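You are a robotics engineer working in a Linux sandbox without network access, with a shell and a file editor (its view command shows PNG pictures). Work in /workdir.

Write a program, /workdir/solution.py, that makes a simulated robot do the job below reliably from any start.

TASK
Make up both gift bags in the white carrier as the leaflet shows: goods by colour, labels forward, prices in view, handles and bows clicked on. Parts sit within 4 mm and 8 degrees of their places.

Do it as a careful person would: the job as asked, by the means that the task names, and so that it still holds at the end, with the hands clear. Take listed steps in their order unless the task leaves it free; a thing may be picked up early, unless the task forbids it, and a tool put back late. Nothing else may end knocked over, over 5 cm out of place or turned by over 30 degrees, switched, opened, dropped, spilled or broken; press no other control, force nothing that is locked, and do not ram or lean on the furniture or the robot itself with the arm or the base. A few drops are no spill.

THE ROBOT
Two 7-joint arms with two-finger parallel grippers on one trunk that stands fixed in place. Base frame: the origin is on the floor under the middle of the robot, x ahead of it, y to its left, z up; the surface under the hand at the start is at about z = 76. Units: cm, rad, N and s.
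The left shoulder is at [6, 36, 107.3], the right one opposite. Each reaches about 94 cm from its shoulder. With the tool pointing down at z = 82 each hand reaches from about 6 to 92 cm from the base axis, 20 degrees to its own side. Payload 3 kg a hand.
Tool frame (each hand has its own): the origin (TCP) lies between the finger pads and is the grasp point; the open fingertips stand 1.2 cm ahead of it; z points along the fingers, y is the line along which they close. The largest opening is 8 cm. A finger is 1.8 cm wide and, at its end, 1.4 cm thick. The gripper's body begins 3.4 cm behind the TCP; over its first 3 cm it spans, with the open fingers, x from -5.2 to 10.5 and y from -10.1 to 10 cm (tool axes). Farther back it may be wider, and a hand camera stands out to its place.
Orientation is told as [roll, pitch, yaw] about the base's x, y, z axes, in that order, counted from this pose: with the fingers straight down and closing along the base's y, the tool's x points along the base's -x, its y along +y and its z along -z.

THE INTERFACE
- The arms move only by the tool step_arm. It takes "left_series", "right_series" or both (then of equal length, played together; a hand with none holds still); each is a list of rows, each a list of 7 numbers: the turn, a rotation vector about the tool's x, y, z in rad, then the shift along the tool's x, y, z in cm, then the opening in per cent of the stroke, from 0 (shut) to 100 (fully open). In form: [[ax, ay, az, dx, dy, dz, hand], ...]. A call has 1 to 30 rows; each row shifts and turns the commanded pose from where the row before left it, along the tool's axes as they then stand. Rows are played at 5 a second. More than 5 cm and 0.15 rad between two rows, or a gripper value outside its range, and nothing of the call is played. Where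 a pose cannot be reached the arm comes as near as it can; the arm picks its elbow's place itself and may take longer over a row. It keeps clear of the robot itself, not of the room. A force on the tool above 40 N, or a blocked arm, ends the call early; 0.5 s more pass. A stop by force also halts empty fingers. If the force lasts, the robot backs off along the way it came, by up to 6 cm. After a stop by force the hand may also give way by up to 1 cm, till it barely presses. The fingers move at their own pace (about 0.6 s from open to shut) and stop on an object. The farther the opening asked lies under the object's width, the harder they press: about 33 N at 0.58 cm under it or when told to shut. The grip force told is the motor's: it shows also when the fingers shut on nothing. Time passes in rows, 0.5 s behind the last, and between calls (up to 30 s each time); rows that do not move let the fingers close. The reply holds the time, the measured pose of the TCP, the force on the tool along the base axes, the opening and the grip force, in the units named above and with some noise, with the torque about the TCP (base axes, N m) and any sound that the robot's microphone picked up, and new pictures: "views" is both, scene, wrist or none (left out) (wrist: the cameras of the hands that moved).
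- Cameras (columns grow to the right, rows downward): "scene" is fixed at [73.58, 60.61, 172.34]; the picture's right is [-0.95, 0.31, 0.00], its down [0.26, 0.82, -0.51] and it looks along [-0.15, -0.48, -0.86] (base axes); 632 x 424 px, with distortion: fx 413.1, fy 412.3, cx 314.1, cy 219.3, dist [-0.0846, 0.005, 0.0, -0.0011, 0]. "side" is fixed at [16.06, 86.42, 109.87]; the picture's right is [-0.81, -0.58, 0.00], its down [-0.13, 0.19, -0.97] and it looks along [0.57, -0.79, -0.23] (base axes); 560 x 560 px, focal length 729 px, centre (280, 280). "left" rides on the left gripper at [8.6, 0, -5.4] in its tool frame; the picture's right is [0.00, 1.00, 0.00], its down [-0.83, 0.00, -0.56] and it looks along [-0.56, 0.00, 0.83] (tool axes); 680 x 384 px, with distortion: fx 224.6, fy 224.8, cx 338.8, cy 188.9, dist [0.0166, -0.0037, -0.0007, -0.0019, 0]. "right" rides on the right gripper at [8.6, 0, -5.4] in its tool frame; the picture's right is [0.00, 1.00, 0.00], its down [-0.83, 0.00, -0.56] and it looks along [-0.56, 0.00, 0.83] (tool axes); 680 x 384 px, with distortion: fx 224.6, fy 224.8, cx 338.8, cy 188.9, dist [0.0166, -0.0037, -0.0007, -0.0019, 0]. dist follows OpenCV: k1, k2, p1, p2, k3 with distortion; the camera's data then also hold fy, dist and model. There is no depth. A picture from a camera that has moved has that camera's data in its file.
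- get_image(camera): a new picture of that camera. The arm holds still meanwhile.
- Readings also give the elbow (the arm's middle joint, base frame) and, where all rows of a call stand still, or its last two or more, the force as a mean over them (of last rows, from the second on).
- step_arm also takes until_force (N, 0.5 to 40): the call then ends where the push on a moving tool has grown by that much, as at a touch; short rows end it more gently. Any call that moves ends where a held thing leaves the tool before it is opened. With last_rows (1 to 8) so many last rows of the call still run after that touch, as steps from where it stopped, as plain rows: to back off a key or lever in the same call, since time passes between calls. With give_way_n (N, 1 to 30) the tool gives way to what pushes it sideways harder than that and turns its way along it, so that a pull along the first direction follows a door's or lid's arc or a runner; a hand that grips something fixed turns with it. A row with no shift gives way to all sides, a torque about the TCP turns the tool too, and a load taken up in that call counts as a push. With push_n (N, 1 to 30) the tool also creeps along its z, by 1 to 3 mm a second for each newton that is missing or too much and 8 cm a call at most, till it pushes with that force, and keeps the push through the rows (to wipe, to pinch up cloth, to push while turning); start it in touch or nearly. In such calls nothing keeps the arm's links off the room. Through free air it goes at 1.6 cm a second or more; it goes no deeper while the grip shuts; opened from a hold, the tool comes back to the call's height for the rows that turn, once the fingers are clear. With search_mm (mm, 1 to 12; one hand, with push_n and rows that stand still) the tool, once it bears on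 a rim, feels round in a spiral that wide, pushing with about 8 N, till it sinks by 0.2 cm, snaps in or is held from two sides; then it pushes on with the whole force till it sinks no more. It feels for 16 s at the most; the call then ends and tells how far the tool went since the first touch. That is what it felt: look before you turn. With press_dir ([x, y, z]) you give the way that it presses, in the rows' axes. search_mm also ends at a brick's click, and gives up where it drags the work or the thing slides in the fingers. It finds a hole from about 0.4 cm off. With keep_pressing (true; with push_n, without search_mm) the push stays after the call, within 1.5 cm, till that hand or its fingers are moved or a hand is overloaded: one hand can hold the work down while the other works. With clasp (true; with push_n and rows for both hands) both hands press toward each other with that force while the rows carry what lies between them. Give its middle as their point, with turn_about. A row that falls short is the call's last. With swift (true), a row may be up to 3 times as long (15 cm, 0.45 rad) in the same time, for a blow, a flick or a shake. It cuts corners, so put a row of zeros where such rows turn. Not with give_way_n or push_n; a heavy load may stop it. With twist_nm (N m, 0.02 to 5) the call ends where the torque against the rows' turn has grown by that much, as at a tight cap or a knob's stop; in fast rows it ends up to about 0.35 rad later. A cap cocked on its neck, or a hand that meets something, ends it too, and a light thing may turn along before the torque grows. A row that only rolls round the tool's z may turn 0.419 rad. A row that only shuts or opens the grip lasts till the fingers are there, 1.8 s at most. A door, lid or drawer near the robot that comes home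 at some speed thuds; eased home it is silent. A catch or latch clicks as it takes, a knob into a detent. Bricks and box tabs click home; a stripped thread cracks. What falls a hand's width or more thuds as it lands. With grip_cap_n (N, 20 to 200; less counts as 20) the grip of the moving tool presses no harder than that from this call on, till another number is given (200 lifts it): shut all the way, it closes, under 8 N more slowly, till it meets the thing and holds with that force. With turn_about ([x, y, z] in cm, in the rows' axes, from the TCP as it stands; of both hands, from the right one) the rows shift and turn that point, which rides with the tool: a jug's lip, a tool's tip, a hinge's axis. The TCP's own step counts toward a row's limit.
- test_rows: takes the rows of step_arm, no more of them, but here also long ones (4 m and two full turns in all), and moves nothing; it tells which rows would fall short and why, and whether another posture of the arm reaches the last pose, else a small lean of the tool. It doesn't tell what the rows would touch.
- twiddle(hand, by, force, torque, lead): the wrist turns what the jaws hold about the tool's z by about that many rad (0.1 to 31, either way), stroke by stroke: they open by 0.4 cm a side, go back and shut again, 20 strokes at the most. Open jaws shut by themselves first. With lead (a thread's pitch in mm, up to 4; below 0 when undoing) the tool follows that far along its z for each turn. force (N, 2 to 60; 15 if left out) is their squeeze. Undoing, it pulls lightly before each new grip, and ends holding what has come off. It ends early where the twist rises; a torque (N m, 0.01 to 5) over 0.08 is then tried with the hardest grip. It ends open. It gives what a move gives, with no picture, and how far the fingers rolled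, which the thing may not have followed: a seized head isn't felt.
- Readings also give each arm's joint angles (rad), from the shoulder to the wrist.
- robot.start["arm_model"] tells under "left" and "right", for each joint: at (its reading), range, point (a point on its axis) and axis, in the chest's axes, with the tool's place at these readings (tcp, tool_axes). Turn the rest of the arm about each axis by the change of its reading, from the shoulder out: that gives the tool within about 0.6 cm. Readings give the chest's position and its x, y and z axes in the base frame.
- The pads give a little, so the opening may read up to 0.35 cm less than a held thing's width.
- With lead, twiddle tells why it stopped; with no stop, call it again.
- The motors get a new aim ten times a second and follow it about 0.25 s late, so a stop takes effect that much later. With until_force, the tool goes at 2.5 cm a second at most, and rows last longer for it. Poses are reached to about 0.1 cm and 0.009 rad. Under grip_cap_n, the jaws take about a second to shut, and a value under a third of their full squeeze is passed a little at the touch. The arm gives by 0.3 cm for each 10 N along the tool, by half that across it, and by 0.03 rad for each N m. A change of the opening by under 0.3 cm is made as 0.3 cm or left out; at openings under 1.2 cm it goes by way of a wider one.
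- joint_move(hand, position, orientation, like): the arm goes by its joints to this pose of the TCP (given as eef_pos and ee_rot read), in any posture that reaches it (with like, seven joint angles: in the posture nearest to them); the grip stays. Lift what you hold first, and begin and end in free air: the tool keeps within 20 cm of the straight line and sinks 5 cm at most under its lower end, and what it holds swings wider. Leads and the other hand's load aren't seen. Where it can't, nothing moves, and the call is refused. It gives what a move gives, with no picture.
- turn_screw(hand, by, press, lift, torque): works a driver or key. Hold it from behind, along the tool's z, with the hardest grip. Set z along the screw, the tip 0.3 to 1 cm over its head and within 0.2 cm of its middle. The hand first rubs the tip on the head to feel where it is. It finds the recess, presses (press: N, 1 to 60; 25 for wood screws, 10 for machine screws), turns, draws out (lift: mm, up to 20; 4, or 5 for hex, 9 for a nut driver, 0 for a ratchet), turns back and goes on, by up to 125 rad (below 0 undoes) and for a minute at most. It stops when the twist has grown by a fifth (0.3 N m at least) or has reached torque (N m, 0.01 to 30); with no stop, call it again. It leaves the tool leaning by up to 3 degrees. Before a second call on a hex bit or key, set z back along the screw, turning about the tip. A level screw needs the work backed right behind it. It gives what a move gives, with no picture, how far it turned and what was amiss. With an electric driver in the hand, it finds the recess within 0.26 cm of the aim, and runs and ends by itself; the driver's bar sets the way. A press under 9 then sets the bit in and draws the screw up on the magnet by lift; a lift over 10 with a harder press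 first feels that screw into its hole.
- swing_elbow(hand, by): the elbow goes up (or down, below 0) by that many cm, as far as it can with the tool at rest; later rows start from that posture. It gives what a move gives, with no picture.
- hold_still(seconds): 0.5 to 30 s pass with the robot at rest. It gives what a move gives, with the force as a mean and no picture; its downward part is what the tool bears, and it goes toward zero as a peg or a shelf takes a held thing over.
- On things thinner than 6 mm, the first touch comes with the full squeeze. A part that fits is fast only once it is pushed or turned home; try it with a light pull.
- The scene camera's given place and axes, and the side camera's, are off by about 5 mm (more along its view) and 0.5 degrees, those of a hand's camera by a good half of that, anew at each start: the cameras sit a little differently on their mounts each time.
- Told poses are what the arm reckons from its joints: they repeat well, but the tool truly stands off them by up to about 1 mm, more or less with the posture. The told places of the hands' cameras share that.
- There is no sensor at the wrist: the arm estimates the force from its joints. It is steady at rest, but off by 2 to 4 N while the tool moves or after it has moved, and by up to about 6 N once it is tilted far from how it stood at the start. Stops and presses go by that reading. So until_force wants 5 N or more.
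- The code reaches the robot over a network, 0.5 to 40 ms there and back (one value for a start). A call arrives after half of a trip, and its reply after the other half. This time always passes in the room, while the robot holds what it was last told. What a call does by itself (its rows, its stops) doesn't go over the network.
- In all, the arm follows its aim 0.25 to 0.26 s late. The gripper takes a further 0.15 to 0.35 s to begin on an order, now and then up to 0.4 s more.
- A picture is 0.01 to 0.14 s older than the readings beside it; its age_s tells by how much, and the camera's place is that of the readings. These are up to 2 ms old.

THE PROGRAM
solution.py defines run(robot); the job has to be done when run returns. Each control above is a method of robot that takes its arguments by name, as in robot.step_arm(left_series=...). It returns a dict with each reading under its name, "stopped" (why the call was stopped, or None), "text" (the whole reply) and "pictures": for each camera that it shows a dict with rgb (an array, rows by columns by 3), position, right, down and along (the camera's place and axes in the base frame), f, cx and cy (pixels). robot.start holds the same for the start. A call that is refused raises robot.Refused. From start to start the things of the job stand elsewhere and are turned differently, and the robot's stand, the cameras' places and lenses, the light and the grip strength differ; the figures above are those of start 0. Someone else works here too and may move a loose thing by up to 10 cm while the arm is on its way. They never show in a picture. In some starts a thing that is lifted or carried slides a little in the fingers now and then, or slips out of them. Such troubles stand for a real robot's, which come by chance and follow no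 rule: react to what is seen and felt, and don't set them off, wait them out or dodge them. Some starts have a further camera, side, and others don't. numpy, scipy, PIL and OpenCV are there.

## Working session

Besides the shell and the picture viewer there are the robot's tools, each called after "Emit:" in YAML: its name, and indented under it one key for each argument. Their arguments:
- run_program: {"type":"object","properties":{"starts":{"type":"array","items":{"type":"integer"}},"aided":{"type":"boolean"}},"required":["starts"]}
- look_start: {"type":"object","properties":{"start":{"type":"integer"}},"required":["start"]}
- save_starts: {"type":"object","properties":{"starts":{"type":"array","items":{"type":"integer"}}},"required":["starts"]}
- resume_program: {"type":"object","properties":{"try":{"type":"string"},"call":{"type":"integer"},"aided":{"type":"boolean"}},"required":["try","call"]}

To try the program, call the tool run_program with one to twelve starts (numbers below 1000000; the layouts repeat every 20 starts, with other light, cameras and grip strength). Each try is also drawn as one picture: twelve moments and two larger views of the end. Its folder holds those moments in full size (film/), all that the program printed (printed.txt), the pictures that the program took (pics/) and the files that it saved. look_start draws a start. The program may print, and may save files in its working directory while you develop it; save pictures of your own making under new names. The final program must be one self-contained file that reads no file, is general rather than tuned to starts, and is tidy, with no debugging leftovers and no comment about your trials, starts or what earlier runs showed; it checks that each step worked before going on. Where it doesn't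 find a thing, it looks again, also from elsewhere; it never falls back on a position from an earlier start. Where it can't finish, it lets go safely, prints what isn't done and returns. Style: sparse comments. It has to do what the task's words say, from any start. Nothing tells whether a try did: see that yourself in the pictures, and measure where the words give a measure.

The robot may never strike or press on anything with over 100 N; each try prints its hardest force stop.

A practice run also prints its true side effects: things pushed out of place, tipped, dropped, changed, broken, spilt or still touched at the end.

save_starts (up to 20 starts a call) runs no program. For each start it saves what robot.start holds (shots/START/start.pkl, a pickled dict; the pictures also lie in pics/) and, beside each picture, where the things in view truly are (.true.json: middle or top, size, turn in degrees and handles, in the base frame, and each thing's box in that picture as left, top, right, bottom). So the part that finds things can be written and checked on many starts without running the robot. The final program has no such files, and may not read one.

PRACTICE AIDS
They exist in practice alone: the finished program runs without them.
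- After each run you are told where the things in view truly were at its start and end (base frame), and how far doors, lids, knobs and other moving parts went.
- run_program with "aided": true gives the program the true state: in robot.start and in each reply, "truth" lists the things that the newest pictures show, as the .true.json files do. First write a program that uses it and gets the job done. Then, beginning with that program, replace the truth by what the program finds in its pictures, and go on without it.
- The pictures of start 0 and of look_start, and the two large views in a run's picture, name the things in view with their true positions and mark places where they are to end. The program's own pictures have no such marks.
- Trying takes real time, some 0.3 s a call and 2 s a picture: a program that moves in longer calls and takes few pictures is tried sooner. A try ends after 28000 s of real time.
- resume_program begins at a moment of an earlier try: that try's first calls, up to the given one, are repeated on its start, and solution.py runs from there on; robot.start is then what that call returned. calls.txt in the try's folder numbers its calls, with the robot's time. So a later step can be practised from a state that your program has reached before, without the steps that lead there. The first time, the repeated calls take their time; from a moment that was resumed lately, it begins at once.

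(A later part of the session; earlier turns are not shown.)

```bash
cd /workdir && ls -la . src tmp | head -150 && wc -l src/*.py
```

```text
.:
total 100
drwxr-xr-x  8 agent agent  4096 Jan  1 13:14 .
drwxr-xr-x 22 root  root   4096 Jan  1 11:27 ..
-rwxr-xr-x  1 agent agent   326 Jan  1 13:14 build.sh
drwxr-xr-x  2 agent agent  4096 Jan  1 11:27 pics
drwxr-xr-x 27 agent agent  4096 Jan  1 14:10 runs
drwxr-xr-x 22 agent agent  4096 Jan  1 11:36 shots
-rw-r--r--  1 agent agent 59213 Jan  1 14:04 solution.py
drwxr-xr-x  2 agent agent  4096 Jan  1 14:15 src
drwxr-xr-x  3 agent agent  4096 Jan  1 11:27 start0
drwxr-xr-x  2 agent agent  4096 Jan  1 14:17 tmp

src:
total 152
drwxr-xr-x 2 agent agent  4096 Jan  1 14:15 .
drwxr-xr-x 8 agent agent  4096 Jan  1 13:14 ..
-rw-r--r-- 1 agent agent  4747 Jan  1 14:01 a_geom.py
-rw-r--r-- 1 agent agent 10419 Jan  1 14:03 b_shapes.py
-rw-r--r-- 1 agent agent  5969 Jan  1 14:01 b_templates.py
-rw-r--r-- 1 agent agent  6617 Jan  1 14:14 c_parts.py
-rw-r--r-- 1 agent agent  8924 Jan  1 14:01 d_sight.py
-rw-r--r-- 1 agent agent   489 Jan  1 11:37 e1.py
-rw-r--r-- 1 agent agent  4493 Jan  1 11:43 e2.py
-rw-r--r-- 1 agent agent  5689 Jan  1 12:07 e3.py
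-rw-r--r-- 1 agent agent  5353 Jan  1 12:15 e4.py
-rw-r--r-- 1 agent agent  4673 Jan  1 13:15 e5.py
-rw-r--r-- 1 agent agent   213 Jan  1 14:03 e6.py
-rw-r--r-- 1 agent agent  2902 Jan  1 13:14 e_calib.py
-rw-r--r-- 1 agent agent  8971 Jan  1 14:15 f_find.py
-rw-r--r-- 1 agent agent 10072 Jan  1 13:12 g_motion.py
-rw-r--r-- 1 agent agent  4448 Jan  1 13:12 h_plan.py
-rw-r--r-- 1 agent agent  4072 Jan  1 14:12 i_look.py
-rw-r--r-- 1 agent agent  1991 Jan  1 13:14 x_dev.py
-rw-r--r-- 1 agent agent  5712 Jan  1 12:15 x_explore.py
-rw-r--r-- 1 agent agent  2357 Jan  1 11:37 xlib.py

tmp:
total 155120
drwxr-xr-x 2 agent agent     4096 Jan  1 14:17 .
drwxr-xr-x 8 agent agent     4096 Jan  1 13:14 ..
-rw-r--r-- 1 agent agent 58096710 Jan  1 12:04 S0.pkl
-rw-r--r-- 1 agent agent 60608497 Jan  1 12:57 S6.pkl
-rw-r--r-- 1 agent agent  2862603 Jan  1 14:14 a.png
-rw-r--r-- 1 agent agent  1882635 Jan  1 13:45 b.png
-rw-r--r-- 1 agent agent     3514 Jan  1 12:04 ba.py
-rw-r--r-- 1 agent agent 21957892 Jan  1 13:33 bow.pkl
-rw-r--r-- 1 agent agent     2265 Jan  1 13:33 bow1.py
-rw-r--r-- 1 agent agent     4735 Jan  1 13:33 bow2.py
-rw-r--r-- 1 agent agent  2900664 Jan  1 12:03 c.png
-rw-r--r-- 1 agent agent  1950976 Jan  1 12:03 d.png
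-rw-r--r-- 1 agent agent     1554 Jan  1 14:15 det.py
-rw-r--r-- 1 agent agent     2839 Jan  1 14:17 det11.pkl
-rw-r--r-- 1 agent agent     2839 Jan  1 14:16 det2.pkl
-rw-r--r-- 1 agent agent     4245 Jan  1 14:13 dims.py
-rw-r--r-- 1 agent agent     1991 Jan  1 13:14 fake.py
-rw-r--r-- 1 agent agent     1310 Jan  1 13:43 lab1.py
-rw-r--r-- 1 agent agent     1126 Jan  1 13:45 lab2.py
-rw-r--r-- 1 agent agent     4748 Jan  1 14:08 lib.py
-rw-r--r-- 1 agent agent  4002586 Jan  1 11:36 m0.png
-rw-r--r-- 1 agent agent  3967861 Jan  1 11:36 m1.png
-rw-r--r-- 1 agent agent     1502 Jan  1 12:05 meas.py
-rw-r--r-- 1 agent agent     2141 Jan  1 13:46 mkprints.py
-rw-r--r-- 1 agent agent     2421 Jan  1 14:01 mkprints2.py
-rw-r--r-- 1 agent agent      628 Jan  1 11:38 mont.py
-rw-r--r-- 1 agent agent     2010 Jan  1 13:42 pouf.py
-rw-r--r-- 1 agent agent   493109 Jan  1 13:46 rawprints.pkl
-rw-r--r-- 1 agent agent      668 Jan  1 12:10 show.py
-rw-r--r-- 1 agent agent      328 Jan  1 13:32 t1.py
-rw-r--r-- 1 agent agent     1162 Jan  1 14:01 t2.py
-rw-r--r-- 1 agent agent      303 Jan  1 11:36 truth.py
  140 src/a_geom.py
  199 src/b_shapes.py
   67 src/b_templates.py
  130 src/c_parts.py
  172 src/d_sight.py
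   12 src/e1.py
   24 src/e2.py
   39 src/e3.py
   41 src/e4.py
   71 src/e5.py
    7 src/e6.py
   52 src/e_calib.py
  181 src/f_find.py
  213 src/g_motion.py
   94 src/h_plan.py
   84 src/i_look.py
   30 src/x_dev.py
   92 src/x_explore.py
   42 src/xlib.py
 1690 total
```

```bash
cd /workdir && cat src/a_geom.py src/b_shapes.py
```

```text
import base64
import itertools
import zlib
from functools import lru_cache

import cv2
import numpy as np
from scipy.optimize import least_squares
from scipy.spatial import ConvexHull, cKDTree
from scipy.spatial.transform import Rotation

HANDS = ("left", "right")
COLOURS = ("purple", "orange")
TABLE = 76.0
EX, EY, EZ = np.eye(3)


# ---------------------------------------------------------------- frames

def frame(p=(0, 0, 0), R=None):
    T = np.eye(4)
    T[:3, 3] = p
    if R is not None:
        T[:3, :3] = R
    return T


def shift(x=0.0, y=0.0, z=0.0):
    return frame((x, y, z))


def spin(vector):
    return cv2.Rodrigues(np.asarray(vector, float))[0]


def turn(axis, degrees):
    return frame(R=spin(np.asarray(axis, float) * np.radians(degrees)))


def twist(x):
    return frame(x[:3], spin(x[3:]))


def inv(T):
    return frame(-T[:3, :3].T @ T[:3, 3], T[:3, :3].T)


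def apply(T, points):
    return np.asarray(points, float) @ T[:3, :3].T + T[:3, 3]


def moved(T, by):
    return frame(T[:3, 3] + by, T[:3, :3])


def rotvec(R):
    return Rotation.from_matrix(R[..., :3, :3]).as_rotvec()


def apart(A, B):
    """Distance (cm) and angle (degrees) between two frames."""
    return np.linalg.norm(A[:3, 3] - B[:3, 3]), np.degrees(np.linalg.norm(rotvec(inv(A) @ B)))


def unit(v):
    v = np.asarray(v, float)
    return v / np.maximum(np.linalg.norm(v, axis=-1, keepdims=True), 1e-9)


def heading(v):
    return np.degrees(np.arctan2(v[1], v[0]))


def upright(x, y, z, yaw):
    return shift(x, y, z) @ turn(EZ, yaw)


DOWN = turn(EY, 180)


# ---------------------------------------------------------------- arm kinematics

SHOULDER = {"left": np.array([6.0, 36.0, 107.3]), "right": np.array([6.0, -36.0, 107.3])}
JOINT_SIGN = {"left": np.array([-1.0, 1, -1, 1, -1, 1, -1]), "right": np.ones(7)}
JOINT_LOW = np.array([-2.862, -1.728, -2.862, 0.47, -2.862, -0.576, -3.648])
JOINT_HIGH = np.array([2.862, 1.728, 2.862, 3.037, 2.862, 3.124, 2.077])
LINKS = np.array([[0, 0, 0], [0, 0, 0], [8.25, 0, 31.6], [-8.25, 0, 38.4], [0, 0, 0], [-8.8, 0, 20.7], [0, 0, 0]])
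LEVER = 30.0


def chain(hand, q):
    """Tool frames, joint points and joint axes for a batch of postures."""
    n = len(q)
    R, p = np.tile(np.eye(3), (n, 1, 1)), np.tile(SHOULDER[hand], (n, 1))
    points, axes = np.empty((n, 7, 3)), np.empty((n, 7, 3))
    a = q * JOINT_SIGN[hand]
    cos, sin = np.cos(a)[..., None], np.sin(a)[..., None]
    for j in range(7):
        k, u, v = (1, 2, 0) if j % 2 else (2, 0, 1)
        points[:, j], axes[:, j] = p, R[:, :, k] * JOINT_SIGN[hand][j]
        R[:, :, u], R[:, :, v] = (cos[:, j] * R[:, :, u] + sin[:, j] * R[:, :, v],
                                  cos[:, j] * R[:, :, v] - sin[:, j] * R[:, :, u])
        p = p + R @ LINKS[j]
    T = np.tile(np.eye(4), (n, 1, 1))
    T[:, :3, :3], T[:, :3, 3] = R, p
    return T, points, axes


def solve_arm(hand, goals, q, rounds=40, margin=0.06):
    """Damped least squares from postures q; returns the postures and which goals they meet."""
    q = np.array(q, float)
    low, high = JOINT_LOW + margin, JOINT_HIGH - margin
    for i in range(rounds + 1):
        T, points, axes = chain(hand, q)
        error = np.hstack([(goals[:, :3, 3] - T[:, :3, 3]) / LEVER,
                           rotvec(goals[:, :3, :3] @ T[:, :3, :3].transpose(0, 2, 1))])
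        size = np.linalg.norm(error, axis=1)
        if i == rounds or (i > 1 and size.max() < 1e-3):
            break
        J = np.concatenate([np.cross(axes, T[:, None, :3, 3] - points) / LEVER, axes], 2).transpose(0, 2, 1)
        wish = (np.clip(low + 0.4 - q, 0, None) - np.clip(q - high + 0.4, 0, None)) * 0.3
        wish[:, 2] -= 0.05 * q[:, 2]
        wish *= i < rounds - 3
        back = J.transpose(0, 2, 1) @ np.linalg.inv(J @ J.transpose(0, 2, 1) + 2e-3 * np.eye(6))
        step = wish + (back @ (error - (J @ wish[..., None])[..., 0])[..., None])[..., 0]
        q = np.clip(q + step / np.maximum(1, np.abs(step).max(1, keepdims=True) / 0.4), low, high)
    return q, size < 4e-3


def postures(hand, goals):
    """Elbow-up postures for a batch of tool frames, and which of them are within reach."""
    goals = np.asarray(goals)
    side = JOINT_SIGN[hand][0]
    offset = goals[:, :3, 3] - 20.7 * goals[:, :3, 2] - SHOULDER[hand]
    q = np.tile([0.0, 0.35, 0.0, 1.7, 0.0, 1.1, 0.0], (len(goals), 1))
    q[:, 0] = np.arctan2(offset[:, 1], offset[:, 0]) * side
    change = Rotation.from_matrix(chain(hand, q)[0][:, :3, :3].transpose(0, 2, 1) @ goals[:, :3, :3]).as_quat()
    roll = 2 * np.arctan2(change[:, 2], change[:, 3]) * side
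    q[:, 6] = np.clip((roll + 0.785 + np.pi) % (2 * np.pi) - np.pi - 0.785, JOINT_LOW[6], JOINT_HIGH[6])
    return solve_arm(hand, goals, q)


# ---------------------------------------------------------------- shapes

TINT, PLAIN, BULK, CLEAR = range(4)


class Solid:
    """A convex piece. Its look: in the bag's colour, with plain edges, merely opaque, or see-through."""

    def __init__(self, corners, look):
        self.hull, self.look = ConvexHull(np.asarray(corners, float)), look
        self.corners = self.hull.points[self.hull.vertices]
        self.planes = self.hull.equations[np.unique(self.hull.equations.round(3) + 0.0, axis=0, return_index=True)[1]]

    def skin(self, step):
        points = []
        for a, b, c in self.hull.points[self.hull.simplices]:
            n = int(max(np.linalg.norm(b - a), np.linalg.norm(c - a), np.linalg.norm(c - b)) / step * 1.5) + 1
            i, j = np.nonzero(np.add.outer(np.arange(n + 1), np.arange(n + 1)) <= n)
            points.append(a + np.outer(i / n, b - a) + np.outer(j / n, c - a))
        return thin(np.vstack([self.corners] + points), step)

    def edges(self):
        normals = self.hull.equations[:, :3]
        return [edge(*self.hull.points[np.delete(face, k)], normals[i], normals[j], self.look)
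                for i, face in enumerate(self.hull.simplices) for k, j in enumerate(self.hull.neighbors[i])
                if j > i and normals[i] @ normals[j] < 0.9999]


def thin(points, step):
    return points[np.sort(np.unique(np.floor(points / step + 0.37), axis=0, return_index=True)[1])]


def edge(a, b, one, other, look):
    """Rows of point, tangent, both face normals and look along a straight edge."""
    n = max(1, round(np.linalg.norm(b - a) / 0.35))
    return np.c_[a + np.outer((np.arange(n) + 0.5) / n, b - a), np.tile(np.r_[unit(b - a), one, other, look], (n, 1))]


def mark(corners, normal, look=TINT):
    """The closed outline of a hole or a print on a face."""
    corners = np.asarray(corners, float)
    return np.vstack([edge(a, b, normal, normal, look) for a, b in zip(corners, np.roll(corners, -1, 0))])


def ring(x, y, z, r, sides=32, squash=1.0):
    a = (np.arange(sides) + 0.5) * 2 * np.pi / sides
    return np.c_[x + r * np.cos(a), y + r * squash * np.sin(a), np.full(sides, z)]


def box(xs, ys, zs, look=BULK):
    return Solid(list(itertools.product(xs, ys, zs)), look)


def lathe(profile, look, sides=32, squash=1.0):
    return Solid(np.vstack([ring(0, 0, z, r, sides, squash) for r, z in profile]), look)


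def rod(a, b, r, look, sides=12):
    along = unit(np.subtract(b, a))
    across = unit(np.cross(along, EY if abs(along[1]) < 0.9 else EX))
    circle = ring(0, 0, 0, r, sides) @ np.array([across, np.cross(along, across), along])
    return Solid(np.vstack([circle + a, circle + b]), look)


class Shape:
    """A rigid body made of convex pieces, with the marks and prints that it bears."""

    def __init__(self, solids, marks=(), prints=(), step=0.6):
        self.solids, self.prints = solids, prints
        self.planes, self.firsts = self.stack(solids)
        self.opaque = self.stack([s for s in solids if s.look != CLEAR])
        self.corners = np.vstack([s.corners for s in solids])
        self.low, self.high = self.corners.min(0), self.corners.max(0)
        self.middle, self.radius = (self.low + self.high) / 2, np.linalg.norm(self.high - self.low) / 2
        skin = np.vstack([s.skin(step) for s in solids])
        self.skin = skin[self.gap(skin) > -0.05]
        edges = np.vstack([np.zeros((0, 13))] + [e for s in solids if s.look < BULK for e in s.edges()])
        point, one, other = edges[:, :3], edges[:, 6:9], edges[:, 9:12]
        bare = np.minimum(self.gap(point + 0.04 * (one - 0.5 * other), self.opaque),
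                          self.gap(point + 0.04 * (other - 0.5 * one), self.opaque)) > 0
        self.edges = np.vstack([edges[bare], *marks])

    @staticmethod
    def stack(solids):
        return np.vstack([s.planes for s in solids]), np.cumsum([0] + [len(s.planes) for s in solids[:-1]])

    def gap(self, points, pieces=None):
        """How far points lie outside (never overstated); below zero inside."""
        planes, firsts = pieces or (self.planes, self.firsts)
        return np.maximum.reduceat(points @ planes[:, :3].T + planes[:, 3], firsts, 1).min(1)

    def clearance(self, T, points, limit=3.0):
        """The least gap, up to the limit, between points and this body at frame T."""
        local = (points - T[:3, 3]) @ T[:3, :3]
        local = local[((local > self.low - limit) & (local < self.high + limit)).all(1)]
        return min(limit, self.gap(local).min()) if len(local) else limit

    def hides(self, T, eye, points, grow):
        """Which points this body at frame T screens from the eye."""
        eye, points = (eye - T[:3, 3]) @ T[:3, :3], (points - T[:3, 3]) @ T[:3, :3]
        rays = points - eye
        nearest = np.clip(rays @ (self.middle - eye) / (rays ** 2).sum(1), 0, 1)[:, None] * rays + eye
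        hidden = np.linalg.norm(nearest - self.middle, axis=1) < self.radius + grow
        if hidden.any():
            planes, firsts = self.opaque
            a = planes[:, :3] @ eye + planes[:, 3] - grow
            b = points[hidden] @ planes[:, :3].T + planes[:, 3] - grow
            t = a / np.where(np.abs(a - b) < 1e-9, 1e-9, a - b)
            enter = np.where(a > 0, np.where(b < 0, t, 9), 0)
            leave = np.where((a <= 0) & (b > 0), t, 1)
            hidden[hidden] = (np.maximum.reduceat(enter, firsts, 1) < np.minimum.reduceat(leave, firsts, 1)).any(1)
        return hidden


def flat(y, lean=0.0):
    """A face toward the front, as a map from (u, v) to points and normals."""
    R = turn(EX, -lean)[:3, :3]
    return lambda u, v: (np.stack([u, 0 * u + y, v], -1) @ R.T, np.broadcast_to(-R[:, 1], (*u.shape, 3)))


def wrapped(a, b):
    """The wall of an upright oval bottle, with u running round it from the front (from the back if a, b < 0)."""
    angles = np.linspace(-np.pi, np.pi, 361)
    arc = np.cumsum(np.hypot(a * np.cos(angles), b * np.sin(angles))) * np.pi / 180

    def surface(u, v):
        t = np.interp(u, arc - arc[180], angles)
        return np.stack([a * np.sin(t), -b * np.cos(t), v], -1), unit(np.stack([b * np.sin(t), -a * np.cos(t), 0 * t], -1))
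    return surface


def stripes(image, size):
    """What changes from top to bottom in a picture; glints on a bottle run the other way and drop out."""
    return image - cv2.blur(image, (1, size))


class Print:
    """A pattern on a part's surface; it is centred on u = 0, and its top row lies at v = top."""
    MARGIN, HALF = 10, 7

    def __init__(self, name, step, top, surface, colour=None):
        image = pattern(name)
        self.step, self.colour, m, h = step, colour, self.MARGIN, self.HALF
        self.image = cv2.GaussianBlur(image / np.float32(image.max()), (0, 0), 0.5)
        self.padded = np.pad(self.image, m, constant_values=np.median(self.image[[0, -1]]))
        rows, columns = np.indices(self.padded.shape) - m
        self.points, self.normals = surface(step * (columns - (image.shape[1] - 1) / 2), top - step * rows)
        spots = itertools.product(*(np.linspace(m + h, m + n - h - 1, max(1, (n - h) // h)).astype(int) for n in image.shape))
        self.spots = np.array([(r, c) for r, c in spots if self.padded[r - h + 1:r + h, c - h + 1:c + h].std() > 0.08])

    def shown(self, T, view, bodies, index):
        points = apply(T, self.points[index])
        facing = (unit(view.pose[:3, 3] - points) * (self.normals[index] @ T[:3, :3].T)).sum(-1) > 0.3
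        if facing.any():
            facing[facing] = view.shows(points[facing], bodies)
        return facing

    def likeness(self, T, view, bodies=()):
        """How much of the pattern the view bears out for the part at frame T."""
        shown = self.shown(T, view, bodies, np.s_[2::4, 2::4])
        if not shown.any():
            return 0.0
        mask = cv2.erode(cv2.resize(shown.astype(np.float32), self.padded.shape[::-1]), np.ones((3, 3)))
        seen, own = (mask * stripes(cv2.GaussianBlur(image, (0, 0), 1.2), 11)
                     for image in (sample(view.pale, view.project(apply(T, self.points))), self.padded))
        match = (seen * own).sum() / np.sqrt(((seen ** 2).sum() + 1e-4 * mask.sum() + 1e-6) * ((own ** 2).sum() + 1e-6))
        return max(match, 0) ** 2 * np.sqrt((own ** 2).sum())

    def cues(self, T, view, bodies, reach):
        """Like edge_cues, from patches of the pattern that are found again in the view."""
        h = self.HALF
        around = self.spots[:, None] + h * np.array([(0, 0), (-1, -1), (-1, 1), (1, -1), (1, 1)])
        spots = self.spots[self.shown(T, view, bodies, (around[..., 0], around[..., 1])).all(1)]
        if not len(spots):
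            return None
        points = apply(T, self.points)
        pixels = view.project(points)
        seen, slopes = sample(view.pale, pixels), np.stack(np.gradient(pixels, axis=(0, 1)), -1)[tuple(spots.T)]
        scale = np.median(np.linalg.norm(slopes, axis=1), 0)
        blur = np.sqrt(np.clip((1.1 / scale) ** 2 - 0.8, 0.01, 9))
        own, far = cv2.GaussianBlur(self.padded, (0, 0), blur[1], None, blur[0]), int(min(self.MARGIN, 2 + reach / scale.min()))
        rows = []
        for (r, c), slope in zip(spots, slopes):
            match = cv2.matchTemplate(seen[r - h - far:r + h + far + 1, c - h - far:c + h + far + 1],
                                      own[r - h:r + h + 1, c - h:c + h + 1], cv2.TM_CCOEFF_NORMED)
            away = np.linalg.norm((np.moveaxis(np.indices(match.shape), 0, -1) - far) @ slope.T, axis=2)
            i, j = np.add(np.unravel_index((match - 0.1 * away / reach)[1:-1, 1:-1].argmax(), (2 * far - 1,) * 2), 1)
            m = match[i - 1:i + 2, j - 1:j + 2]
            skewed = (m[0, 2] + m[2, 0] - m[0, 0] - m[2, 2]) / 4
            sharp, ways = np.linalg.eigh([[2 * m[1, 1] - m[0, 1] - m[2, 1], skewed], [skewed, 2 * m[1, 1] - m[1, 0] - m[1, 2]]])
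            for sharpness, way in zip(sharp, ways.T):
                finer = np.clip(way @ (m[2, 1] - m[0, 1], m[1, 2] - m[1, 0]) / 2 / max(sharpness, 0.01), -1, 1)
                normal = unit(np.linalg.solve(slope.T, way))
                offset = normal @ slope @ (np.array([i, j]) - far + finer * way)
                if sharpness > 0.2 * sharp[1]:
                    rows.append([*points[r, c], *pixels[r, c], *normal, offset, ramp(m[1, 1], 0.6, 0.85)])
        return np.split(np.repeat(rows, 2, 0), (3, 5, 7, 8), 1) if rows else None
```

```bash
cd /workdir && cat src/c_parts.py src/d_sight.py
```

```text
# ---------------------------------------------------------------- the hand and the parts
# A part's frame has x to its right, y to its back and z up, from the middle of its foot.

CAMERA = frame((8.6, 0, -5.4), np.array([[0, 1, 0], [-0.8264, 0, -0.5632], [-0.5632, 0, 0.8264]]).T)


def mirrored(levels):
    return [(x * a, y * b, z) for x, y, z in levels for a in (-1, 1) for b in (-1, 1)]


PALM = Shape([Solid(mirrored([(1.9, 10.2, -3.4), (3.2, 10.3, -8), (3.2, 10.3, -10.5)]), BULK),
              box((-5.3, 0), (-1.5, 1.5), (-9.5, -4.2)), box((8.75, 10.7), (-1.5, 1.5), (-8.1, -4.4)),
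              rod((3, 0, -10), (9, 0, -7.2), 0.9, BULK, 6), lathe([(4.7, -10), (5.2, -29)], BULK, 8),
              rod((0, 0, -14), (-6.3, -6.3, -14), 3.2, BULK, 6)], step=1.3)


@lru_cache(None)
def fingers(opening):
    levels = ((0.9, 1.4, 1.2), (1.0, 1.55, -0.7), (1.05, 2.6, -2.6), (1.05, 2.6, -3.5))
    return Shape([Solid([(x, side * (opening / 2 + y), z) for half, thick, z in levels
                         for x in (-half, half) for y in (0, thick)], BULK) for side in (-1, 1)], step=0.4)


def oblong(xs, ys, z):
    return [(xs[0], ys[0], z), (xs[1], ys[0], z), (xs[1], ys[1], z), (xs[0], ys[1], z)]


def tote_shape():
    solids = [box((-6.45, 6.45), (-5.35, 5.35), (0, 0.2), TINT), box((-6.15, 6.15), (-5.05, 0.05), (0.2, 7), TINT),
              box((-6.15, 6.15), (0, 5.05), (0.2, 3.5), TINT)]
    octagon = [(x - 2.6, y + 2.62, 3.5) for x, y in ((3.4, 1.15), (2.15, 2.4), (-2.15, 2.4), (-3.4, 1.15),
                                                     (-3.4, -1.15), (-2.15, -2.4), (2.15, -2.4), (3.4, -1.15))]
    marks = [mark(corners, EZ) for corners in (octagon, ring(3.65, 2.6, 3.5, 2.4, 40), oblong((2.75, 6.05), (-4.6, -4.2), 7),
                                               oblong((-6.1, 2.35), (-5, -0.25), 7))]
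    for s in (-1, 1):
        for zs, look in (((8.85, 9.5), TINT), ((0.2, 8.85), CLEAR)):
            solids += [box((s * 6.15, s * 6.45), (-5.35, 5.35), zs, look), box((-6.45, 6.45), (s * 5.05, s * 5.35), zs, look)]
        solids.append(box((s * 6.44, s * 7.8), (-0.78, 0.78), (5.7, 9.15), TINT))
        marks.append(mark(ring(s * 7.1, 0, 9.15, 0.45, 10), EZ))
    return Shape(solids, marks)


def carrier_shape():
    solids = [box((-16.5, 16.5), (s * 5.62, s * 6.6), (0, 2.4), PLAIN) for s in (-1, 1)]
    solids += [box(xs, (-6.6, 6.6), (0, 2.4), PLAIN) for xs in ((-16.5, -15.52), (-2.1, 2.1), (15.52, 16.5))]
    return Shape(solids + [box((-16, 16), (-6, 6), (0, 0.4))], prints=[Print("carrier", 0.15, 2.25, flat(-6.6))], step=0.8)


def handle_shape():
    arc = [(2.6 + 4.5 * np.cos(a), 0, 11.6 + 4.5 * np.sin(a)) for a in np.linspace(0, np.pi / 2, 9)]
    half = np.array([(7.1, 0, 0)] + arc)
    line = np.vstack([half, half[::-1] * (-1, 1, 1)])
    return Shape([rod(a, b, 0.3, TINT) for a, b in zip(line, line[1:])], step=0.4)


def gel_shape():
    prints = [Print(colour + " gel", 0.1, 11.8, wrapped(3.3, 2.25), colour) for colour in COLOURS]
    return Shape([lathe([(1.82, 13.9), (1.82, 16.85), (1.7, 17)], TINT),
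                  lathe([(2.6, 0.2), (3.15, 1.1), (3.2, 2.0), (3.2, 11.2), (2.7, 12.7)], TINT, squash=0.675),
                  lathe([(2.7, 0), (3.3, 1), (3.3, 12), (2, 13.9)], CLEAR, 16, 0.69)],
                 prints=prints + [Print("gel back", 0.1, 7.8, wrapped(-3.3, -2.25))])


def mist_shape():
    return Shape([lathe([(2.15, 0.2), (2.15, 13.7)], TINT), lathe([(1.17, 15.0), (1.17, 16.65)], PLAIN),
                  lathe([(0.6, 17.2), (0.6, 18.7)], PLAIN, 16),
                  lathe([(2.25, 0), (2.25, 14.3), (1.6, 15)], CLEAR, 16), lathe([(1.6, 15), (1.6, 19.4)], CLEAR, 16)],
                 prints=[Print(colour + " mist", 0.1, 13.4, wrapped(2.25, 2.25), colour) for colour in COLOURS])


LEAF = [(-3.2, 1.4, 3), (-3.5, 1.3, 4), (-3.6, 1.3, 5), (-3.4, 1.3, 6), (-3.0, 1.3, 7), (-2.3, 1.4, 8), (-1.6, 1.2, 9)]


def pouf_shape():
    rings = [ring(-0.2, 0.05, 4.52 + 4.45 * np.sin(a), 3.5 * np.cos(a) ** 0.89, 24, 0.6 / np.cos(a) ** 0.22)
             for a in np.linspace(-1.45, 1.45, 13)]
    leaf = [(x + dx, y, z) for x, _, z in LEAF[:5] + [(-3.2, 0, 8.8), (-1.4, 0, 9.5)] for dx in (-0.3, 0.3) for y in (0.6, 2)]
    return Shape([Solid(np.vstack(rings), TINT), Solid(leaf, BULK)])


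def bow_shape():
    clip = [box((-0.9, 0.9), ys, zs, TINT) for ys, zs in (((-0.58, 0.58), (1.15, 2.7)), ((-0.58, -0.36), (0, 1.15)),
                                                          ((0.36, 0.58), (0, 1.15)))]
    lobes = [Solid(corners.reshape(-1, 3) * 0.04 - (4.5, 4.5, 0), TINT) for corners in pattern("bow")]
    return Shape(clip + lobes + [box((-0.5, 0.5), (-1.1, 0.6), (2.6, 3.7))], step=0.4)


def flag_shape():
    return Shape([box((-2.1, 2.1), (-0.1, 0.1), (5.5, 9.5), PLAIN), box((-1.5, 1.5), (-0.1, 0.1), (0, 5.5), PLAIN)],
                 prints=[Print("flag", 0.1, 9.3, flat(-0.1))], step=0.4)


def leaflet_shape():
    return Shape([Solid([(x, y, z) for x in (-21, 21) for y, z in ((0, 0), (7.4, 29.6), (11.5, 0))], BULK)],
                 prints=[Print("leaflet", 0.4, 30, flat(0, 14))], step=1.2)


def tray_shape():
    solids = [box((-13.3, 13.3), (-12.5, 12.5), (0, 0.8), PLAIN)]
    for y in (-9.4, -1.8):
        solids += [box((4.3, 13.3), (y + s * 2.4, y + s * 2.7), (0.8, 3), PLAIN) for s in (-1, 1)]
        solids += [box(xs, (y - 2.7, y + 2.7), (0.8, 3), PLAIN) for xs in ((4.3, 4.6), (13, 13.3))]
    for y in (5.2, 10.7):
        solids.append(box((7.3, 11.7), (y - 0.65, y + 0.65), (0.8, 2.3), PLAIN))
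    return Shape(solids, step=0.7)


def board_shape():
    solids = [box((-13, 13), (-14.75, 14.75), (0, 0.8), PLAIN)]
    solids += [box((x - 1, x + 1), (y - 1, y + 1), (0.8, 4.8), PLAIN) for x in (-7.1, 7.1) for y in (7, 12.5)]
    solids += [box((-9.7, -6.7), (y - 0.3, y + 0.3), (0.8, 2.7), PLAIN) for y in (-10.35, -2.85)]
    return Shape(solids, step=0.5)


SHAPES = {"tray": tray_shape(), "board": board_shape(), "tote": tote_shape(), "carrier": carrier_shape(), "handle": handle_shape(), "gel": gel_shape(),
          "mist": mist_shape(), "pouf": pouf_shape(), "bow": bow_shape(), "flag": flag_shape(), "leaflet": leaflet_shape()}


class Thing:
    def __init__(self, kind, colour=None, pose=None, shape=None):
        self.kind, self.colour, self.pose, self.shape = kind, colour, pose, shape or SHAPES[kind]
        self.name = f"{colour} {kind}" if colour else kind
        self.prints = [p for p in self.shape.prints if p.colour in (None, colour)]
        self.holder = self.host = None

    @property
    def middle(self):
        return apply(self.pose, self.shape.middle)


# ---------------------------------------------------------------- pictures

def ramp(x, low, high):
    return np.clip((x - low) / (high - low), 0, 1)


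def tint(rgb, colour):
    """How surely white-balanced pixels have this colour, from 0 to 1."""
    r, g, b = np.moveaxis(np.log(np.maximum(rgb, 0) + 0.03), -1, 0)
    if colour == "purple":
        return ramp(b - g, 0.08, 0.3) * ramp(b - r, -0.15, 0.0)
    return ramp(r - b, 0.55, 1.0) * ramp(g - b, 0.05, 0.2) * ramp(r - g, 0.2, 0.35)


def sample(image, pixels):
    flat = pixels.reshape(-1, pixels.shape[-2], 2).astype(np.float32)
    values = cv2.remap(image, flat, None, cv2.INTER_LINEAR, borderMode=cv2.BORDER_REPLICATE)
    return values.reshape(pixels.shape[:-1] + image.shape[2:])


class Lens:
    """What is learnt about one hand camera: how it truly sits, and what white looks like to it."""

    def __init__(self):
        self.fix, self.white = np.eye(4), np.array([200, 180, 160], np.float32)


class View:
    """An undistorted picture, with the bodies (shape, frame) of the robot that stood in the way."""

    def __init__(self, picture, lens, screens):
        self.K = np.array([[picture["f"], 0, picture["cx"]], [0, picture.get("fy", picture["f"]), picture["cy"]], [0, 0, 1]])
        self.size = np.array(picture["rgb"].shape[1::-1])
        maps = cv2.initUndistortRectifyMap(self.K, np.array(picture.get("dist", np.zeros(5))), None, self.K,
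                                           tuple(self.size), cv2.CV_32FC1)
        self.raw = cv2.remap(picture["rgb"], *maps, cv2.INTER_CUBIC, borderMode=cv2.BORDER_REPLICATE)
        U, _, V = np.linalg.svd(np.array([picture["right"], picture["down"], picture["along"]]).T)
        self.told, self.lens, self.screens = frame(picture["position"], U @ V), lens, screens

    @property
    def pose(self):
        return self.told @ self.lens.fix

    @property
    def rgb(self):
        return self.raw / self.lens.white

    @property
    def pale(self):
        return np.minimum.reduce(cv2.split(self.rgb))

    def project(self, points):
        local = apply(inv(self.pose), points)
        return local[..., :2] / np.maximum(local[..., 2:], 1e-3) * np.diag(self.K)[:2] + self.K[:2, 2]

    def rays(self, pixels):
        return unit(np.concatenate([(pixels - self.K[:2, 2]) / np.diag(self.K)[:2], np.ones_like(pixels[..., :1])], -1))

    def shows(self, points, bodies=(), grow=0.15):
        pixels = self.project(points)
        shown = ((pixels > 4) & (pixels < self.size - (5, 26))).all(1)
        for shape, T in (*self.screens, *bodies):
            if shown.any():
                shown[shown] = ~shape.hides(T, self.pose[:3, 3], points[shown], grow)
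        return shown


# ---------------------------------------------------------------- fitting shapes to pictures

def outline(shape, T, eye):
    """The edges of a shape that show from the eye: points, tangents, inward hints, looks, and which bound it."""
    e = shape.edges
    toward = apply(inv(T), eye) - e[:, :3]
    one, other = (toward * e[:, 6:9]).sum(1) > 0, (toward * e[:, 9:12]).sum(1) > 0
    bend = (e[:, 6:9] * e[:, 9:12]).sum(1)
    keep = (one != other) | (one & other & ((bend < 0.5) | (bend > 0.99995)))
    keep[keep] = ~shape.hides(T, eye, apply(T, e[keep, :3]), -0.03)
    e, R = e[keep], T[:3, :3].T
    return apply(T, e[:, :3]), e[:, 3:6] @ R, -(e[:, 6:9] + e[:, 9:12]) @ R, e[:, 12], (one != other)[keep]


def edge_cues(thing, T, view, bodies, reach):
    """For each edge point in view: the picture's normal there, and where and how strongly edges lie along it."""
    points, tangents, inward, looks, bounding = outline(thing.shape, T, view.pose[:3, 3])
    pixels = view.project(points)
    along = view.project(points + 0.01 * tangents) - pixels
    keep = view.shows(points, bodies) & (np.linalg.norm(along, axis=1) > 1e-4 * view.K[0, 0] / 3)
    if keep.sum() < 3:
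        return None
    points, pixels, along, looks, bounding = points[keep], pixels[keep], unit(along[keep]), looks[keep], bounding[keep]
    normals = along[:, ::-1] * (1, -1)
    inward = view.project(points + 0.01 * inward[keep]) - pixels
    normals *= np.where((normals * inward).sum(1, keepdims=True) > 0, -1, 1)
    steps = np.arange(-reach - 3, reach + 4.0)
    grid, rgb = pixels[:, None] + steps[:, None] * normals[:, None], view.rgb
    profile = sum(sample(rgb, grid + k * along[:, None]) for k in (-1.5, 0, 1.5)) / 3
    slope = np.linalg.norm(profile[:, 3:-1] - profile[:, 1:-3], axis=2)
    before, here, after = slope[:, :-2], slope[:, 1:-1], slope[:, 2:]
    peak = (here > before) & (here >= after)
    offsets = steps[3:-3] + 0.5 * (after - before) / np.maximum(2 * here - before - after, 1e-6) * peak
    contrast = here / (profile[:, 3:-3].mean(2) + 0.25)
    weights = peak * contrast ** 2 / (contrast ** 2 + 0.08 ** 2)
    if thing.colour and (looks == TINT).any():
        own = tint(profile, thing.colour)
        inside, outside = own[:, 1:-5], own[:, 6:]
        gate = np.where(bounding[:, None], inside * (1 - 0.7 * outside), np.minimum(inside, outside) * 0.6)
        weights *= np.where(looks[:, None] == TINT, gate, 0.6)
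    return points, pixels, normals, offsets, weights


def adjoint(T, centre):
    """Maps a small motion in the frame T to one in world axes about the centre."""
    R, A = T[:3, :3], np.zeros((6, 6))
    A[:3, :3], A[3:, 3:], A[:3, 3:] = R, R, np.cross(T[:3, 3] - centre, R.T).T
    return A


class Belief:
    """A frame that a thing is tied to, and how far (cm, degrees) it may be off along and about that frame's axes."""

    def __init__(self, thing, anchor, spread, start=None):
        self.thing, self.anchor, self.spread = thing, anchor, np.array(spread) * ([1] * 3 + [np.pi / 180] * 3)
        self.prior = self.pose = thing.pose if start is None else start
        self.score = self.support = 0.0


def fit(beliefs, views, others=(), reach=12):
    """Moves the beliefs, and each camera a little, till the things' edges and prints meet those in the views."""
    centre, n = beliefs[0].thing.middle, len(beliefs)
    about = lambda x: shift(*centre) @ twist(x) @ shift(*-centre)
    drift = np.zeros((len(views), 6))
    for blur in [b for b in (reach / 2.5, reach / 6) if b > 1.5] + [1.2]:
        cues = []
        for i, belief in enumerate(beliefs):
            bodies = [(t.shape, t.pose) for t in others] + [(b.thing.shape, b.pose) for b in beliefs if b is not belief]
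            for j, view in enumerate(views):
                T = about(-drift[j]) @ belief.pose
                for cue in (edge_cues(belief.thing, T, view, bodies, int(2.5 * blur + 1)),
                            *(p.cues(T, view, bodies, 2.5 * blur + 1) for p in belief.thing.prints)):
                    if cue is not None:
                        cues.append((i, j, apply(inv(T), cue[0]), *cue[1:]))
        for sigma in blur * np.array([1, 1, 0.85, 0.7, 0.6, 0.5]):
            H, g, tally = np.zeros((6 * (n + len(views)),) * 2), np.zeros(6 * (n + len(views))), np.zeros((n, 2))
            for i, j, local, pixels, normals, offsets, weights in cues:
                view, points = views[j], apply(about(-drift[j]) @ beliefs[i].pose, local)
                now, C = view.project(points), view.pose
                miss = offsets - ((now - pixels) * normals).sum(1, keepdims=True)
                odds = weights * np.exp(-0.5 * (miss / sigma) ** 2)
                total = odds.sum(1)
                trust, miss = total / (total + 0.1), (odds * miss).sum(1) / (total + 1e-9)
                pull = np.c_[normals * view.K[0, 0], -(normals * (now - view.K[:2, 2])).sum(1)] @ C[:3, :3].T
                pull /= ((points - C[:3, 3]) @ C[:3, 2])[:, None]
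                J = np.c_[pull, np.cross(points - centre, pull)]
                w = trust * min(1, 120 / len(points)) / (0.7 + 0.3 * sigma) ** 2
                rows = np.r_[6 * i:6 * i + 6, 6 * (n + j):6 * (n + j) + 6]
                J = np.c_[J, -J]
                H[np.ix_(rows, rows)] += J.T @ (J * w[:, None])
                g[rows] += J.T @ (w * miss)
                tally[i] += np.minimum(total / 0.25, 1).sum(), len(points)
            ties = [(b.anchor, b.spread, shift(*-centre) @ b.pose @ inv(b.prior) @ shift(*centre)) for b in beliefs]
            ties += [(v.pose, np.array([0.04] * 3 + [0.001] * 3), twist(x)) for v, x in zip(views, drift)]
            for k, (anchor, spread, gone) in enumerate(ties):
                W = np.linalg.inv(adjoint(anchor, centre)) / spread[:, None]
                H[6 * k:6 * k + 6, 6 * k:6 * k + 6] += W.T @ W
                g[6 * k:6 * k + 6] -= W.T @ W @ np.r_[gone[:3, 3], rotvec(gone)]
            step = np.linalg.solve(H, g).reshape(-1, 6)
            drift += step[n:]
            for belief, x, (met, seen) in zip(beliefs, step, tally):
                belief.pose, belief.score, belief.support = about(x) @ belief.pose, met / max(seen, 10), met
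    return drift
```

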